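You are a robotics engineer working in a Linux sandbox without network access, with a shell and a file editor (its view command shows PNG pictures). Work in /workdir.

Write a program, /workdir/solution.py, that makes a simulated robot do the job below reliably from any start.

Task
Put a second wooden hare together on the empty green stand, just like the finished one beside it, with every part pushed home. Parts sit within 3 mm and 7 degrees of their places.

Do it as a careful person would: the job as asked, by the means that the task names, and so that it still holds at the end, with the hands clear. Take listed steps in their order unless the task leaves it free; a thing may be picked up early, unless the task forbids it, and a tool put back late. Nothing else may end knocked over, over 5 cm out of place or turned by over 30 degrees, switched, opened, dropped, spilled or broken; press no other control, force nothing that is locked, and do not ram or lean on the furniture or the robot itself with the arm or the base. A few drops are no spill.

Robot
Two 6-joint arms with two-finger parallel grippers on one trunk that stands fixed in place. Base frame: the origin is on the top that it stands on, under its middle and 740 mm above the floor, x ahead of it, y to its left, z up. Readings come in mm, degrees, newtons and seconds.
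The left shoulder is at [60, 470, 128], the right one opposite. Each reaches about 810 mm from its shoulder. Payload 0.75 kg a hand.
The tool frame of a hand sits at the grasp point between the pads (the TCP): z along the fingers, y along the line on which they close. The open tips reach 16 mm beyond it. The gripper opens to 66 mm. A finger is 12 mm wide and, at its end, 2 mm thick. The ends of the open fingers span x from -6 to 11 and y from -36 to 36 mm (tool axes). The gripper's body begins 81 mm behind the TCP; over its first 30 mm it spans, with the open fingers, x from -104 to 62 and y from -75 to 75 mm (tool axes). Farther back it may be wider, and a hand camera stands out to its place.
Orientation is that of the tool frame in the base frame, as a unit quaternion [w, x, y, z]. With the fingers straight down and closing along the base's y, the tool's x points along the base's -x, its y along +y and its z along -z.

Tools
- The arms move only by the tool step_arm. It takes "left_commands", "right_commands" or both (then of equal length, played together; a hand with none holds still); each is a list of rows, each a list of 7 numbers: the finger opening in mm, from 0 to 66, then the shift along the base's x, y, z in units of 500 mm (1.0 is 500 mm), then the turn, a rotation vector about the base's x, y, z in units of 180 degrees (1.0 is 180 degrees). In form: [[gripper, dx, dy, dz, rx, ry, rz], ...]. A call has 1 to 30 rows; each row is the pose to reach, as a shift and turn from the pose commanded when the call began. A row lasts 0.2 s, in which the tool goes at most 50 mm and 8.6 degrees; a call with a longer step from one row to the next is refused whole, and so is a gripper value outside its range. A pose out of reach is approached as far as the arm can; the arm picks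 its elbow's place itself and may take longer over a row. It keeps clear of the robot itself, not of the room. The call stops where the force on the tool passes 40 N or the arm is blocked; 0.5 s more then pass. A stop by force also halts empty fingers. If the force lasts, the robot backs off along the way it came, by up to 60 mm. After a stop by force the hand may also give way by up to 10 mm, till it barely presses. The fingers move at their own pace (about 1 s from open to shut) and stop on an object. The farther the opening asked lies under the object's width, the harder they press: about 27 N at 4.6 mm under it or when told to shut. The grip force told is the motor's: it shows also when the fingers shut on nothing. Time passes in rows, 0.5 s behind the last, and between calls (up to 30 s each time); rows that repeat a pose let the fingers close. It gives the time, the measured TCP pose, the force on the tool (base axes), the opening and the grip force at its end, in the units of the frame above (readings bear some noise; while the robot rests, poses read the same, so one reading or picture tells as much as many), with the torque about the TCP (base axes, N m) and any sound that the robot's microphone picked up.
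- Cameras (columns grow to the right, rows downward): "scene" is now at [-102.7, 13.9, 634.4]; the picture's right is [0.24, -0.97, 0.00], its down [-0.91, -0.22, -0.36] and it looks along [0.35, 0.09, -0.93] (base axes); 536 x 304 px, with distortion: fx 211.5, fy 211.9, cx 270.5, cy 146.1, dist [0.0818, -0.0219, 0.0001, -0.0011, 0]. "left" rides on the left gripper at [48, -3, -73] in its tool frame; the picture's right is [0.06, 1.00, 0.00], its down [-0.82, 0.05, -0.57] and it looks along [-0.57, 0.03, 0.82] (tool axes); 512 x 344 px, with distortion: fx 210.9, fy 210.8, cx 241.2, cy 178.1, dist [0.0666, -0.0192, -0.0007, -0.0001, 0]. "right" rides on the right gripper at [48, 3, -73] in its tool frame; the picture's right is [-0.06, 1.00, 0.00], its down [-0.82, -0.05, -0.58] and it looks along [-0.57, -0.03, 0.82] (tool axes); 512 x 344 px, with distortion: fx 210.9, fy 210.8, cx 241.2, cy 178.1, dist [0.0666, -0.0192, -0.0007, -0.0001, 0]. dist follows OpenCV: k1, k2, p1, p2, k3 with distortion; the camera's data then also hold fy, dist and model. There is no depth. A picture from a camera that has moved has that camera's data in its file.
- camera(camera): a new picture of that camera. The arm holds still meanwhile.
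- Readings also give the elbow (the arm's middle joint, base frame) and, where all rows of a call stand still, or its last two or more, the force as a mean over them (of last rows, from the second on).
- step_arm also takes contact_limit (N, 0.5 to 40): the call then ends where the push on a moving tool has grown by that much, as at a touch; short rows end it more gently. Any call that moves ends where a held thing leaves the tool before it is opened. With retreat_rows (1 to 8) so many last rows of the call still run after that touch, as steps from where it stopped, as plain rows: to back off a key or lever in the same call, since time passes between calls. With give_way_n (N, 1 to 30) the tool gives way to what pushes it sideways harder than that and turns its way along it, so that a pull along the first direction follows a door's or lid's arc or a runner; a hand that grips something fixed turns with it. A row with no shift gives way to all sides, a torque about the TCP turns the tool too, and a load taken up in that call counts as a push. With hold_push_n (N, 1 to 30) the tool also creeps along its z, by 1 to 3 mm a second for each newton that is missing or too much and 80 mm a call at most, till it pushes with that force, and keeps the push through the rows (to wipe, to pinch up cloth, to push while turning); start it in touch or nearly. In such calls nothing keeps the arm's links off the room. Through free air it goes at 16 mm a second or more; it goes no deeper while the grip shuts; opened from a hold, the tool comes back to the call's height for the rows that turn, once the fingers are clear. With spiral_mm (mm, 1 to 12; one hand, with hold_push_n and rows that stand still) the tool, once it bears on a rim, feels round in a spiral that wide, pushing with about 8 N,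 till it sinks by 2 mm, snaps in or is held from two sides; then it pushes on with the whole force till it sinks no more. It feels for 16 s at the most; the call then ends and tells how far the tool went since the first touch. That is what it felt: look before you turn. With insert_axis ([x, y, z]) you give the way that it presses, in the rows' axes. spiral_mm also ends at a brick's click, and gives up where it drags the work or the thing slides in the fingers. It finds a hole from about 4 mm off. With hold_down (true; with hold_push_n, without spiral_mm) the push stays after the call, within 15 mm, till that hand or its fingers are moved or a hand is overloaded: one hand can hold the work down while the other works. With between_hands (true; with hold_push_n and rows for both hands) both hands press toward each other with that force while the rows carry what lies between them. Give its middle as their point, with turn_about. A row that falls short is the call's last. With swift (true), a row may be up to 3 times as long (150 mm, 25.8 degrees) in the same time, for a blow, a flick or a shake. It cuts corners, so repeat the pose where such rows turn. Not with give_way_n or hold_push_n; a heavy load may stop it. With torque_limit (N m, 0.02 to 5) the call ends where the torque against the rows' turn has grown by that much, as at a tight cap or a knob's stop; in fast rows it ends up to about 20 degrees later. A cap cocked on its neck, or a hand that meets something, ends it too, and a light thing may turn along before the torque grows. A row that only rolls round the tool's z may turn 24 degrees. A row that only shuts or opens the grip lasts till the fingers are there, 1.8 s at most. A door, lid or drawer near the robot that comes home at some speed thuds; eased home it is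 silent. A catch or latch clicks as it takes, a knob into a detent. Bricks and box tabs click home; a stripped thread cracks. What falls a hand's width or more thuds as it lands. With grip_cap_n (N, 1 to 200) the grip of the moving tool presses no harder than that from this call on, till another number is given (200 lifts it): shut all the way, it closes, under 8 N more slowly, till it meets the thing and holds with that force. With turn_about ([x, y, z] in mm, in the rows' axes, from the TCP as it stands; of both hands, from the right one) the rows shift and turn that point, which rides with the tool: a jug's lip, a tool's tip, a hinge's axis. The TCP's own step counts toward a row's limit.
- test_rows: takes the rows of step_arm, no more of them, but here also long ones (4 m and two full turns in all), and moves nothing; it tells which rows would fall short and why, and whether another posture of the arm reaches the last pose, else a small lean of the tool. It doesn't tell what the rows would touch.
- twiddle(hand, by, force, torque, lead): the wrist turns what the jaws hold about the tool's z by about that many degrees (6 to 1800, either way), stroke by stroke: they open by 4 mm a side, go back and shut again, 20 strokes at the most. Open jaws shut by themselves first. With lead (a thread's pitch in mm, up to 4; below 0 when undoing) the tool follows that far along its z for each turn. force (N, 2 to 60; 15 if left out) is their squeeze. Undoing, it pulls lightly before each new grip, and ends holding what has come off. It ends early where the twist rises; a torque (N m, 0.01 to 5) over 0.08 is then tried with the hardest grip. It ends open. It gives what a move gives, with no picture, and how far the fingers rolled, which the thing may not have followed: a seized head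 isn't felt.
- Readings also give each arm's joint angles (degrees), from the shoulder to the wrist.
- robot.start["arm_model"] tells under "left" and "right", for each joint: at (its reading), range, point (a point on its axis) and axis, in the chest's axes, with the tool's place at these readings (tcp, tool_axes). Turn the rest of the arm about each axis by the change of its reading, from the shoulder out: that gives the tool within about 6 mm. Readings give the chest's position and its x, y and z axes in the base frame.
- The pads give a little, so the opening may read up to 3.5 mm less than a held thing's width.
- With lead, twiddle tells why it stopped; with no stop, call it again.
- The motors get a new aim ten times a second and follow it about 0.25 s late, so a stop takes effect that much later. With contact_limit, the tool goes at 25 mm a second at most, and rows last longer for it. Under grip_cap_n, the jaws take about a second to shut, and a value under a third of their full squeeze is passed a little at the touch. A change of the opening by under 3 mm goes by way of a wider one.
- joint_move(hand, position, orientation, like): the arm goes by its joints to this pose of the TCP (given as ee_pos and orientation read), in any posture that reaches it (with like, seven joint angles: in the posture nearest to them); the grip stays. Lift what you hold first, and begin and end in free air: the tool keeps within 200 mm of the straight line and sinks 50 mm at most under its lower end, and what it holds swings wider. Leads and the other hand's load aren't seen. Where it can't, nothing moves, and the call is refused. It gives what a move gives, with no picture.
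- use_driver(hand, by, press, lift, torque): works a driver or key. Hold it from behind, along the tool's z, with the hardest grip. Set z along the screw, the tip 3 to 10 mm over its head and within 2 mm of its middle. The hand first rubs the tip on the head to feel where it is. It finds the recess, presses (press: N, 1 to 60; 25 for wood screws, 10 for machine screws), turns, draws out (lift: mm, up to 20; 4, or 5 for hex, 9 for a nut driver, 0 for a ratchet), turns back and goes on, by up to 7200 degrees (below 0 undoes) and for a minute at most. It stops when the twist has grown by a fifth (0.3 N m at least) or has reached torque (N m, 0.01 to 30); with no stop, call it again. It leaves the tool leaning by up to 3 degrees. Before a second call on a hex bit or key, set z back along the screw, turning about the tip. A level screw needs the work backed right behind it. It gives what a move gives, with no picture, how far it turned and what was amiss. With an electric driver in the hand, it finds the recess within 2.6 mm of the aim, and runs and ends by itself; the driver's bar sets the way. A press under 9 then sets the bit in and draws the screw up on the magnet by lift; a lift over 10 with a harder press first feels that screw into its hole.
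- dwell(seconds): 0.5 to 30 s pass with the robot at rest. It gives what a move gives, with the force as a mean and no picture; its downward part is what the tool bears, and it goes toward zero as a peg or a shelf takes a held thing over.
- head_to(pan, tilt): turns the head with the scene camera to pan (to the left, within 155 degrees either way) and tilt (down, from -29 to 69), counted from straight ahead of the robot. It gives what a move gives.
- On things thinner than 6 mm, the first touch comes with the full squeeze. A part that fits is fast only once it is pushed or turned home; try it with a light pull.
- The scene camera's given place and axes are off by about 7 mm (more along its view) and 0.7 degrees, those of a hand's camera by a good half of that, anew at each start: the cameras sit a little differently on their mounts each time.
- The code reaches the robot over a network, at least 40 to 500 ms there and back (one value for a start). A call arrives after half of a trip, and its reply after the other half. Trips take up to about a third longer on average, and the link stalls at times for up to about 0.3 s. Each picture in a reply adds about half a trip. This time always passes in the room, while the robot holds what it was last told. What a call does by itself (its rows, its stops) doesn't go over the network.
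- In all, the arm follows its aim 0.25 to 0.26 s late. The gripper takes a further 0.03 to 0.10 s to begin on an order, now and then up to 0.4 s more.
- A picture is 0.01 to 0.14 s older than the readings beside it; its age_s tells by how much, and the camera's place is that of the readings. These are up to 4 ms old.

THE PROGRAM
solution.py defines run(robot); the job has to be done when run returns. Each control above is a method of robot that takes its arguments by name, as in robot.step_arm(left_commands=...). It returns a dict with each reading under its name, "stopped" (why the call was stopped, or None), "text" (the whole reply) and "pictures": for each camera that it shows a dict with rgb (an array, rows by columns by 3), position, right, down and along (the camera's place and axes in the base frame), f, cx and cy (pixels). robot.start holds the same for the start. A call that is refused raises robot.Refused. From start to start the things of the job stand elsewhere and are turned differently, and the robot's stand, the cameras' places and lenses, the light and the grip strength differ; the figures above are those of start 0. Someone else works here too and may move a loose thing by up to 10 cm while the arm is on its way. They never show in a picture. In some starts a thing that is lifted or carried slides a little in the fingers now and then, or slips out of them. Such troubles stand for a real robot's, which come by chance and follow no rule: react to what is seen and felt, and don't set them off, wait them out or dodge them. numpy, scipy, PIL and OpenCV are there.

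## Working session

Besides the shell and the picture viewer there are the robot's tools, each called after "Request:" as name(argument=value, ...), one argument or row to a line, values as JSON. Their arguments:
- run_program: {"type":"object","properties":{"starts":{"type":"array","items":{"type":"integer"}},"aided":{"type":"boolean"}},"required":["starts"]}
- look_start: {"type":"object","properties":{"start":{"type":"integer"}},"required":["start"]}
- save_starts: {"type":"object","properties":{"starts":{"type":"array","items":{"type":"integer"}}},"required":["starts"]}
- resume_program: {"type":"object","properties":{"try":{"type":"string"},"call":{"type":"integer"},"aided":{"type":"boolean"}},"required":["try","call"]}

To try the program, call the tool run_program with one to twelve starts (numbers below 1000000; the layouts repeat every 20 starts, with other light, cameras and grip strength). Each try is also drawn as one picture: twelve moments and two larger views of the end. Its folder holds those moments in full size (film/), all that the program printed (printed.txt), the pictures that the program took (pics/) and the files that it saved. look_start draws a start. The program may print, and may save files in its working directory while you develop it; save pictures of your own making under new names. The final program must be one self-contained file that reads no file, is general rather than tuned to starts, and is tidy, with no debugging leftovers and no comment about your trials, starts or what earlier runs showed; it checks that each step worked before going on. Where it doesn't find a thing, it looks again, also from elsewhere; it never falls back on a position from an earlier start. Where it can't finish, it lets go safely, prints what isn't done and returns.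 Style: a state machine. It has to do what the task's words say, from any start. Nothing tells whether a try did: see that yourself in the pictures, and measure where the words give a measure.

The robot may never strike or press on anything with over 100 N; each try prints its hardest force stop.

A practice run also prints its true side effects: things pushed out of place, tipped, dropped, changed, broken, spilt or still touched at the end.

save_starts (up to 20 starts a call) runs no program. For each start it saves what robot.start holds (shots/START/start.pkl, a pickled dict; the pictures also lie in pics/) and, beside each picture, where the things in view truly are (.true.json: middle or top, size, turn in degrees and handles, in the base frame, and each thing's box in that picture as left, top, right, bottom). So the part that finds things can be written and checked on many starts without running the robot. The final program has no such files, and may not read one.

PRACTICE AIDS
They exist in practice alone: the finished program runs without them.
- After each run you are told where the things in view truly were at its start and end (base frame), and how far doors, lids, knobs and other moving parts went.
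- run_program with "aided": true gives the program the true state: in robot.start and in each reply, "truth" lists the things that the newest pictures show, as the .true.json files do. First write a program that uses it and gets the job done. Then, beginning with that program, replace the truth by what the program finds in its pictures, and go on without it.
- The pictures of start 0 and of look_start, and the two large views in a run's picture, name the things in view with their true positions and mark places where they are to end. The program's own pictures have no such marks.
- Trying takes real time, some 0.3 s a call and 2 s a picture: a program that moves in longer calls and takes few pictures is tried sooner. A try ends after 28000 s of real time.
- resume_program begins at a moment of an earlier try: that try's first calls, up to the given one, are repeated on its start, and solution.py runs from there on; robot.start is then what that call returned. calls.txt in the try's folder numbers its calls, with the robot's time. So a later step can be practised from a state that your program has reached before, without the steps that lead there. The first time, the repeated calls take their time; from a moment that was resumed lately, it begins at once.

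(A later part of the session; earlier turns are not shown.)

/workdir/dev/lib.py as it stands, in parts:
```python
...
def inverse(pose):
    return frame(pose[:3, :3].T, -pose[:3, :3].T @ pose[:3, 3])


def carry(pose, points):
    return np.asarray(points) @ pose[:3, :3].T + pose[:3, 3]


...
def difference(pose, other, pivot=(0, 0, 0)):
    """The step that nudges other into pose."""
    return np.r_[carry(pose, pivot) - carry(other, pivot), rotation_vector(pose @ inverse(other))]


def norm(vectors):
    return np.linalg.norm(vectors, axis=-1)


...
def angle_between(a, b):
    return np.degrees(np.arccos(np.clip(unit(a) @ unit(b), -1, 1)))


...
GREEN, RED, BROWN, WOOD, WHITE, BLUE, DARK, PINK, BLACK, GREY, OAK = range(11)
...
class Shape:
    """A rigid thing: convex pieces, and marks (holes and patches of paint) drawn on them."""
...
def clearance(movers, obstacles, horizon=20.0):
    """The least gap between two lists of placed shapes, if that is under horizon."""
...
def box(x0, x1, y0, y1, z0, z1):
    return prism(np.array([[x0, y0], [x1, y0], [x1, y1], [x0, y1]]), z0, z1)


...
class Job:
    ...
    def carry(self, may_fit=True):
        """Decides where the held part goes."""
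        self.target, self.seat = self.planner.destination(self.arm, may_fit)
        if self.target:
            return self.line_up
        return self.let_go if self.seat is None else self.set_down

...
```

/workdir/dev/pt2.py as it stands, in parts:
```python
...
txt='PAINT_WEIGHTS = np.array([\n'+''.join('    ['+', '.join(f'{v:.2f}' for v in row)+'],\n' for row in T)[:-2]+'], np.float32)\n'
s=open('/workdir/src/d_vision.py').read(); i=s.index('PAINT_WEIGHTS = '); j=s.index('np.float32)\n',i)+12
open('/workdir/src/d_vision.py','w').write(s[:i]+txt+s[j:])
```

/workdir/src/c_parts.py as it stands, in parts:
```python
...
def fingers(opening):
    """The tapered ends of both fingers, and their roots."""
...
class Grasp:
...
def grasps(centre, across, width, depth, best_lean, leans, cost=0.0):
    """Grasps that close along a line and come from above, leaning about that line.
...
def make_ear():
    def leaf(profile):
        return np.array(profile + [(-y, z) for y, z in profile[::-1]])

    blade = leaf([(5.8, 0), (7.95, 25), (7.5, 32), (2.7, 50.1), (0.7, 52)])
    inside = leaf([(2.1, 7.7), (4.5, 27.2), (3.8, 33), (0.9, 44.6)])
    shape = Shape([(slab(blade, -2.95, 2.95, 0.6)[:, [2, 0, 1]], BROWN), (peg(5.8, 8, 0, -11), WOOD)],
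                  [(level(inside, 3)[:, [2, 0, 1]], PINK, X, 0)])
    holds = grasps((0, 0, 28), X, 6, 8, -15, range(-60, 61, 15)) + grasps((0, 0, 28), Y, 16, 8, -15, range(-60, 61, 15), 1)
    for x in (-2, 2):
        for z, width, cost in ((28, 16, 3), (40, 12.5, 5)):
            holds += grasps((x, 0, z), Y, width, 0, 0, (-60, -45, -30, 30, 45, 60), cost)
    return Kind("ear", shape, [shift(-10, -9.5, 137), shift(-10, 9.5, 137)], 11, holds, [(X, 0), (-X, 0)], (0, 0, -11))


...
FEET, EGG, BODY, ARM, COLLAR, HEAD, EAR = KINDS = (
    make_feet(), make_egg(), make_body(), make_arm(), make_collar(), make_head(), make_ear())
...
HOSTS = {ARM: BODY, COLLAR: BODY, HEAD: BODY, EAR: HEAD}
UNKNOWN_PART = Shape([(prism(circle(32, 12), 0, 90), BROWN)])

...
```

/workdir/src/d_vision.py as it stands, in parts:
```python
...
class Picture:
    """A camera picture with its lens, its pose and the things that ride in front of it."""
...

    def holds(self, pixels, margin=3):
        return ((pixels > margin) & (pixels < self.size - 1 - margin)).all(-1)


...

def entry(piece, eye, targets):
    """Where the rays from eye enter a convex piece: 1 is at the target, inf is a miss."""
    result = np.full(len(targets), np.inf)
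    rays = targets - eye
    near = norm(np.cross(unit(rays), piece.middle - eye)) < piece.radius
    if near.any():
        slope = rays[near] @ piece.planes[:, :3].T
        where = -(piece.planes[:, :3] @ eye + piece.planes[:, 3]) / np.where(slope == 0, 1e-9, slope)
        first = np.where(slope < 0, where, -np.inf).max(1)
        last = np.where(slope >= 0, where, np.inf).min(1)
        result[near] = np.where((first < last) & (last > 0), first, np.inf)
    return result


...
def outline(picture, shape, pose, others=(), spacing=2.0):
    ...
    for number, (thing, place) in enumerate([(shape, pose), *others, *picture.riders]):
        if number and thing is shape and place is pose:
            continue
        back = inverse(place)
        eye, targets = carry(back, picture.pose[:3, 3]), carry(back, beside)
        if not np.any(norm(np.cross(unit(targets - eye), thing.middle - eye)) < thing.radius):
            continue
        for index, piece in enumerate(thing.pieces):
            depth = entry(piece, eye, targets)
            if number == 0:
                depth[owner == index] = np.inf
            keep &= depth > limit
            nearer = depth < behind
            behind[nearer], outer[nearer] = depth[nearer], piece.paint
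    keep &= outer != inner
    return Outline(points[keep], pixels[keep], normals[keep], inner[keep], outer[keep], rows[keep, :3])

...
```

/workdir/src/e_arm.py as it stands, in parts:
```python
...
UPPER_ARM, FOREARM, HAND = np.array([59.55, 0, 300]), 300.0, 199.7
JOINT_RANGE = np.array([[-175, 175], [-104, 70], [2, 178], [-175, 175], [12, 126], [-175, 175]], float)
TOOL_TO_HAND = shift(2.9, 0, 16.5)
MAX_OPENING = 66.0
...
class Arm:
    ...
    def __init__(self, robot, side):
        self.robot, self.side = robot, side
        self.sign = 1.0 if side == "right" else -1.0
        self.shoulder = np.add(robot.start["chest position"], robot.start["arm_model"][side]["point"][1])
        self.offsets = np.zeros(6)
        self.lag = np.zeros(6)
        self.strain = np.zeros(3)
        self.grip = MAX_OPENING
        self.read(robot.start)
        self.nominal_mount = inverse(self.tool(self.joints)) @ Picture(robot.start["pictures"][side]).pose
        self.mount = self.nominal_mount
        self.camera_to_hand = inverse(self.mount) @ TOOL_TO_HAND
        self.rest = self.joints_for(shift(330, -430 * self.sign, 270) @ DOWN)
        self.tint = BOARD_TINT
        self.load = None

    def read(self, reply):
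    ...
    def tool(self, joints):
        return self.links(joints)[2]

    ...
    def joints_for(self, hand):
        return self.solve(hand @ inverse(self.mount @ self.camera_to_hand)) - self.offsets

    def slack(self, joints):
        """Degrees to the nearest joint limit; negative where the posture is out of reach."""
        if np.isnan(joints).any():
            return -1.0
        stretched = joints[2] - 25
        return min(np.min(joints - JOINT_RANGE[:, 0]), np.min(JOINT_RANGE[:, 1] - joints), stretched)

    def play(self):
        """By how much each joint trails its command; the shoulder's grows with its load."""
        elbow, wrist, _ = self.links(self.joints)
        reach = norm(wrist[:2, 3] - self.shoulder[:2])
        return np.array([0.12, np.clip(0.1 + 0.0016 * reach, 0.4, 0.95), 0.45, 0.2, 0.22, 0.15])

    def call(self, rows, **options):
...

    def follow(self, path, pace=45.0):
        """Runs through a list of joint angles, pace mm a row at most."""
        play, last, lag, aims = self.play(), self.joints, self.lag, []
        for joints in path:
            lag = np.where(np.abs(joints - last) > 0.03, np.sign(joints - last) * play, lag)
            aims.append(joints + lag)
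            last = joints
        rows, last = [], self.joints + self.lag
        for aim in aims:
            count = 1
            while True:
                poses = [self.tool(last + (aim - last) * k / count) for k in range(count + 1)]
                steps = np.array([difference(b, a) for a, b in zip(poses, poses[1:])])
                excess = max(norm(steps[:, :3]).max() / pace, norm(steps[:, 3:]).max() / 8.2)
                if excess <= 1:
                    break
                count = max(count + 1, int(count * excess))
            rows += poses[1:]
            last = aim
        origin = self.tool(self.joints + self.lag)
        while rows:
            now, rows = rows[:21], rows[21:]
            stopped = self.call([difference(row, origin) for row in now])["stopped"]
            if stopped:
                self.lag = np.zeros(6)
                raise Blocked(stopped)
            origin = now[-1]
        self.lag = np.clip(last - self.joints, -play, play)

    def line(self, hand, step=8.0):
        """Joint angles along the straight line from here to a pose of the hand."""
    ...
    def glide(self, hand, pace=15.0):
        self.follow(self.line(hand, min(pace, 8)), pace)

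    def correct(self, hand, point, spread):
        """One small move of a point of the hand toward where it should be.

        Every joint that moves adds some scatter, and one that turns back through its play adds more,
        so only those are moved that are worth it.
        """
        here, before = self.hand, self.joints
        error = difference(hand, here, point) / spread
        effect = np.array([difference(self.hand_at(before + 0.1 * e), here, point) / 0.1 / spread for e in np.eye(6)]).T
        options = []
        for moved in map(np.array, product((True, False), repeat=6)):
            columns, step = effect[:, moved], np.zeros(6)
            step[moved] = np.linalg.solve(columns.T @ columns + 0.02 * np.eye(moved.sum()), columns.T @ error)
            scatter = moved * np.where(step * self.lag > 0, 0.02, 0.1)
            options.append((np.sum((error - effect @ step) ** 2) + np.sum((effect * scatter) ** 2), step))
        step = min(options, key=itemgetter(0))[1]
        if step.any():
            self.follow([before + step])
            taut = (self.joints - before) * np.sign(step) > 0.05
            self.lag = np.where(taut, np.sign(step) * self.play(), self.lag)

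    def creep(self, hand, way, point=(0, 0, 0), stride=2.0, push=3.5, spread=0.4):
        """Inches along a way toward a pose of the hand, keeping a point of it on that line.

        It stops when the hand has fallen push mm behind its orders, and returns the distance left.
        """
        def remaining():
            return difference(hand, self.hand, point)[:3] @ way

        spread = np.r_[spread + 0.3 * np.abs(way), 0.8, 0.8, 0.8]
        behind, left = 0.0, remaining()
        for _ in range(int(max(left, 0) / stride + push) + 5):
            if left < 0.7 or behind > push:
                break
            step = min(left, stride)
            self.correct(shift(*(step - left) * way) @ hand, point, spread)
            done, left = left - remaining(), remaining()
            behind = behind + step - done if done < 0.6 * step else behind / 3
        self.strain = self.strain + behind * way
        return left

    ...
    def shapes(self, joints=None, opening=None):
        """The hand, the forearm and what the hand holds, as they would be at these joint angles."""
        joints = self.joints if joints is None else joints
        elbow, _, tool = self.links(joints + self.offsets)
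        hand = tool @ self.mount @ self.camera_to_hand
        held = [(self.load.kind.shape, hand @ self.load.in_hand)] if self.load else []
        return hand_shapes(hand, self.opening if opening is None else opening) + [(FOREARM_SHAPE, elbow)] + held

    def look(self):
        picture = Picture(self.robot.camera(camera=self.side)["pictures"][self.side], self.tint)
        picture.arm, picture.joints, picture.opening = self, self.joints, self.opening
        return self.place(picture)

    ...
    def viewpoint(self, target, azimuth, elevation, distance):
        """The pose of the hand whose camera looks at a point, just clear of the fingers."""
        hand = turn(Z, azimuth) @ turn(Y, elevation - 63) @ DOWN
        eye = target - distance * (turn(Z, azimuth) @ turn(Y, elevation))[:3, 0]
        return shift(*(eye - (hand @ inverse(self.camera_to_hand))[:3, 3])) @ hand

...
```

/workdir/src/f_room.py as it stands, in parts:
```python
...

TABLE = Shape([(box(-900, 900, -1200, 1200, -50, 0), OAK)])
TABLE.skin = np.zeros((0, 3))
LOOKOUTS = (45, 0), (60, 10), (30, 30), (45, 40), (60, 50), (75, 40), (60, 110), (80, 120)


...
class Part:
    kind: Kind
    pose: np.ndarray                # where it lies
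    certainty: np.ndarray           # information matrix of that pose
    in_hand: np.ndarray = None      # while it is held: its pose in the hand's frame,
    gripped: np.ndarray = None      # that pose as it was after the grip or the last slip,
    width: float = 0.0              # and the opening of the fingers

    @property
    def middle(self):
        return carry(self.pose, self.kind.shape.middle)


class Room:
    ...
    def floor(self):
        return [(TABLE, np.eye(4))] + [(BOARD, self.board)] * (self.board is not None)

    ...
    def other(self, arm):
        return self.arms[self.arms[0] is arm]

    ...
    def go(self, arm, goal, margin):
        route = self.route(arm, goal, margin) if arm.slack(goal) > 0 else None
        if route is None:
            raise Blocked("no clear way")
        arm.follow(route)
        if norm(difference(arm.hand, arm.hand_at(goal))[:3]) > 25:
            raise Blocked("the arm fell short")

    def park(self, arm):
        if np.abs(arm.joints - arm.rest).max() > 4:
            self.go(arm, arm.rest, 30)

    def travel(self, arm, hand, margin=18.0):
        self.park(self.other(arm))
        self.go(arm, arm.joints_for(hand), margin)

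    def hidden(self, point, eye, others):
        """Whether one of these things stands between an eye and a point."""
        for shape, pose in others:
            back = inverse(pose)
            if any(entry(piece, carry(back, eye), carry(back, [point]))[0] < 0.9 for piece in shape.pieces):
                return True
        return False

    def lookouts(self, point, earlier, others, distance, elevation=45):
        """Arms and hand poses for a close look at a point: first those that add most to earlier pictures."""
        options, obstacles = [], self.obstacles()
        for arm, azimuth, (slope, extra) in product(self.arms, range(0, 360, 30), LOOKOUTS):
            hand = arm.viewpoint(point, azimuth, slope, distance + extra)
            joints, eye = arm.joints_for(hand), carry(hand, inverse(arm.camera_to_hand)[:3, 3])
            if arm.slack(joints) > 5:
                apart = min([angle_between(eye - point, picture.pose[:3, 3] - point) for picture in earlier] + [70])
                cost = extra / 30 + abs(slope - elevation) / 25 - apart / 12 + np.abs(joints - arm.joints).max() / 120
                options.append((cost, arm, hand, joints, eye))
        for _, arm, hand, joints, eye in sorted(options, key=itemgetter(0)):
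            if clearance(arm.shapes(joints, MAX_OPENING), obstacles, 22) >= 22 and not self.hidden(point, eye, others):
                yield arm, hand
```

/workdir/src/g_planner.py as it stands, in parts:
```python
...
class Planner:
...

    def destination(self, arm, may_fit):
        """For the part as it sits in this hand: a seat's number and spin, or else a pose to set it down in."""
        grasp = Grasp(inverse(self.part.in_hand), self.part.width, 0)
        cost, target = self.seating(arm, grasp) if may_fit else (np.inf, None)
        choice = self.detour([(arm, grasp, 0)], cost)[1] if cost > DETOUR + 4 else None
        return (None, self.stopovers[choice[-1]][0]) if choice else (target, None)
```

```bash
cd /workdir; cp -r src dev/src_016; python - <<'E'
import re
def sub(f,a,b,n=1):
    s=open(f).read(); assert s.count(a)>=1,(f,a); open(f,'w').write(s.replace(a,b) if n==0 else s.replace(a,b,n))
# ---- parts
f='src/c_parts.py'
sub(f,'''    for x in (-2, 2):
        for z, width, cost in ((28, 16, 3), (40, 12.5, 5)):
            holds += grasps((x, 0, z), Y, width, 0, 0, (-60, -45, -30, 30, 45, 60), cost)
''','''    for x in (-2, 2):
        holds += grasps((x, 0, 28), Y, 16, 0, 0, (-60, -45, -30, 30, 45, 60), 3)
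''')
sub(f,'''UNKNOWN_PART = Shape''','''EGG_SHELL, EGG_PEG = (Shape([(EGG.shape.points[piece.corners], piece.paint) for piece in pieces])
                      for pieces in (EGG.shape.pieces[:-1], EGG.shape.pieces[-1:]))
UNKNOWN_PART = Shape''')
# ---- vision
f='src/d_vision.py'
sub(f,'def entry(piece','def ray_depth(piece'); sub(f,'depth = entry(piece','depth = ray_depth(piece')
sub(f,'''    def holds(self, pixels, margin=3):''','''    def move(self, change):
        """Corrects the pose of a hand's picture, and with it that of the hand's fingers."""
        self.pose = change @ self.pose
        self.riders = [(shape, change @ pose) for shape, pose in self.riders]

    def holds(self, pixels, margin=3):''')
# ---- arm
f='src/e_arm.py'
sub(f,'[[-175, 175], [-104, 70],','[[-40, 125], [-55, 70],')
sub(f,'''        self.lag = np.zeros(6)
        self.strain''','''        self.lag, self.looseness = np.zeros(6), np.ones(6)
        self.strain''')
sub(f,'''        return np.array([0.12, np.clip(0.1 + 0.0016 * reach, 0.4, 0.95), 0.45, 0.2, 0.22, 0.15])
''','''        return self.looseness * [0.12, np.clip(0.1 + 0.0016 * reach, 0.4, 0.95), 0.4, 0.2, 0.22, 0.15]

    def gauge(self):
        """Measures the play of the shoulder and the elbow by rocking them to and fro."""
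        swing, lost = np.array([0, -2.8, 2.2, 0, 0, 0]), []
        for sign in (1, -1, 1, -1, 1):
            before = self.joints
            step = difference(self.tool(before + sign * swing), self.tool(before))
            self.call([step / 2, step, step])
            lost.append(np.abs(swing) - np.abs(self.joints - before))
        self.looseness[1:3] *= 0.92 * (np.mean(lost[1:], 0) / 2 / self.play())[1:3].clip(0.4, 1.4)
        self.lag = np.where(swing, np.sign(swing) * self.play(), self.lag)
''')
sub(f,'''    def follow(self, path, pace=45.0):
        """Runs through a list of joint angles, pace mm a row at most."""''','''    def follow(self, path, pace=45.0, settle=0):
        """Runs through a list of joint angles, pace mm a row at most, and stays at the last for some rows."""''')
sub(f,'''        origin = self.tool(self.joints + self.lag)
        while rows:''','''        origin, rows = self.tool(self.joints + self.lag), rows + rows[-1:] * settle
        while rows:''')
sub(f,'self.follow(self.line(hand, min(pace, 8)), pace)','self.follow(self.line(hand, min(pace, 8)), pace, 1)')
sub(f,'''        options = []
        for moved in map''','''        options, backlash = [], 0.05 + 0.25 * self.play()
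        for moved in map''')
sub(f,'0.02, 0.1)','0.02, backlash)')
sub(f,'''        It stops when the hand has fallen push mm behind its orders, and returns the distance left.''','''        It stops when the hand bears on something and is push mm behind its orders. Returns the distance left.''')
sub(f,'''        for _ in range(int(max(left, 0) / stride + push) + 5):
            if left < 0.7 or behind > push:
                break''','''        for _ in range(int(max(left, 0) / stride + push) + 7):
            bearing = self.force @ way < -3.5
            if left < 0.7 or behind > (push if bearing else push + 4):
                break''')
sub(f,'''        picture = Picture(self.robot.camera(camera=self.side)["pictures"][self.side], self.tint)
''','''        reply, ordered = self.robot.camera(camera=self.side), self.joints + self.lag
        self.read(reply)
        self.lag = np.clip(ordered - self.joints, -self.play(), self.play())
        picture = Picture(reply["pictures"][self.side], self.tint)
''')
# ---- room
f='src/f_room.py'
sub(f,'''TABLE = Shape([(box(-900, 900, -1200, 1200, -50, 0), OAK)])
TABLE.skin = np.zeros((0, 3))
LOOKOUTS = (45, 0), (60, 10), (30, 30), (45, 40), (60, 50), (75, 40), (60, 110), (80, 120)
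''','''# The table, and the space behind and beside the robot, which the arms stay out of.
BOUNDS = Shape([(piece, OAK) for piece in (
    box(-900, 900, -1200, 1200, -50, 0), box(-900, -230, -1200, 1200, 0, 900),
    box(-900, 900, 620, 1200, 0, 150), box(-900, 900, -1200, -620, 0, 150))])
BOUNDS.skin = np.zeros((0, 3))
# Views of a point: elevation, and distance beyond the one that is wished for.
LOOKOUTS = (20, 10), (30, 0), (45, 0), (60, 10), (30, 35), (45, 40), (60, 50), (75, 40), (60, 110), (80, 120)
''')
sub(f,'''    in_hand: np.ndarray = None      # while it is held: its pose in the hand's frame,
    gripped: np.ndarray = None      # that pose as it was after the grip or the last slip,
''','''    engaged: bool = False           # whether it sits in a slot or on a peg
    in_hand: np.ndarray = None      # while it is held: its pose in the hand's frame,
''')
sub(f,'[(TABLE, np.eye(4))]','[(BOUNDS, np.eye(4))]')
sub(f,'arm.follow(route)','arm.follow(route, settle=2)')
sub(f,'any(entry(piece','any(ray_depth(piece')
s=open(f).read(); s=s[:s.index('    def lookouts')]+'''    def lookouts(self, arms, point, eyes, others, distance, elevation, busy=()):
        """Arms and postures for a close look at a point: first those that add most to the views from these eyes."""
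        options, obstacles = [], self.obstacles() + list(busy)
        for arm, azimuth, (slope, extra) in product(arms, range(0, 360, 20), LOOKOUTS):
            hand = arm.viewpoint(point, azimuth, slope, distance + extra)
            joints, eye = arm.joints_for(hand), carry(hand, inverse(arm.camera_to_hand)[:3, 3])
            if arm.slack(joints) > 5:
                apart = [angle_between(eye - point, earlier - point) for earlier in eyes]
                apart = min([70] + apart + [180 - angle for angle in apart])
                cost = extra / 30 + abs(slope - elevation) / 25 - apart / 12 + np.abs(joints - arm.joints).max() / 120
                options.append((cost, arm, joints, eye))
        for _, arm, joints, eye in sorted(options, key=itemgetter(0)):
            if not self.hidden(point, eye, others) and clearance(arm.shapes(joints, MAX_OPENING), obstacles, 22) >= 22:
                yield arm, joints
'''
open(f,'w').write(s)
sub(f,'''    def travel(self, arm, hand, margin=18.0):
        self.park(self.other(arm))
        self.go(arm, arm.joints_for(hand), margin)
''','''    def travel(self, arm, hand, margin=18.0):
        """Parks the other arm and brings this one to a pose of the hand."""
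        self.park(self.other(arm))
        self.go(arm, arm.joints_for(hand), margin)
''')
# ---- planner
f='src/g_planner.py'
sub(f,'''    def destination(self, arm, may_fit):
        """For the part as it sits in this hand: a seat's number and spin, or else a pose to set it down in."""
        grasp = Grasp(inverse(self.part.in_hand), self.part.width, 0)
''','''    def destination(self, arm, planned, may_fit):
        """For the part as it sits in this hand: a seat's number and spin, or else a pose to set it down in."""
        grasp = Grasp(inverse(self.part.in_hand), self.part.width, 0)
        if norm(difference(grasp.hand, planned.hand) / [4, 4, 4, 8, 8, 8]) < 1:
            grasp = planned
''')
E
sed -n 1,20p src/h_finder.py >/dev/null; echo ok
```

```text
ok
```

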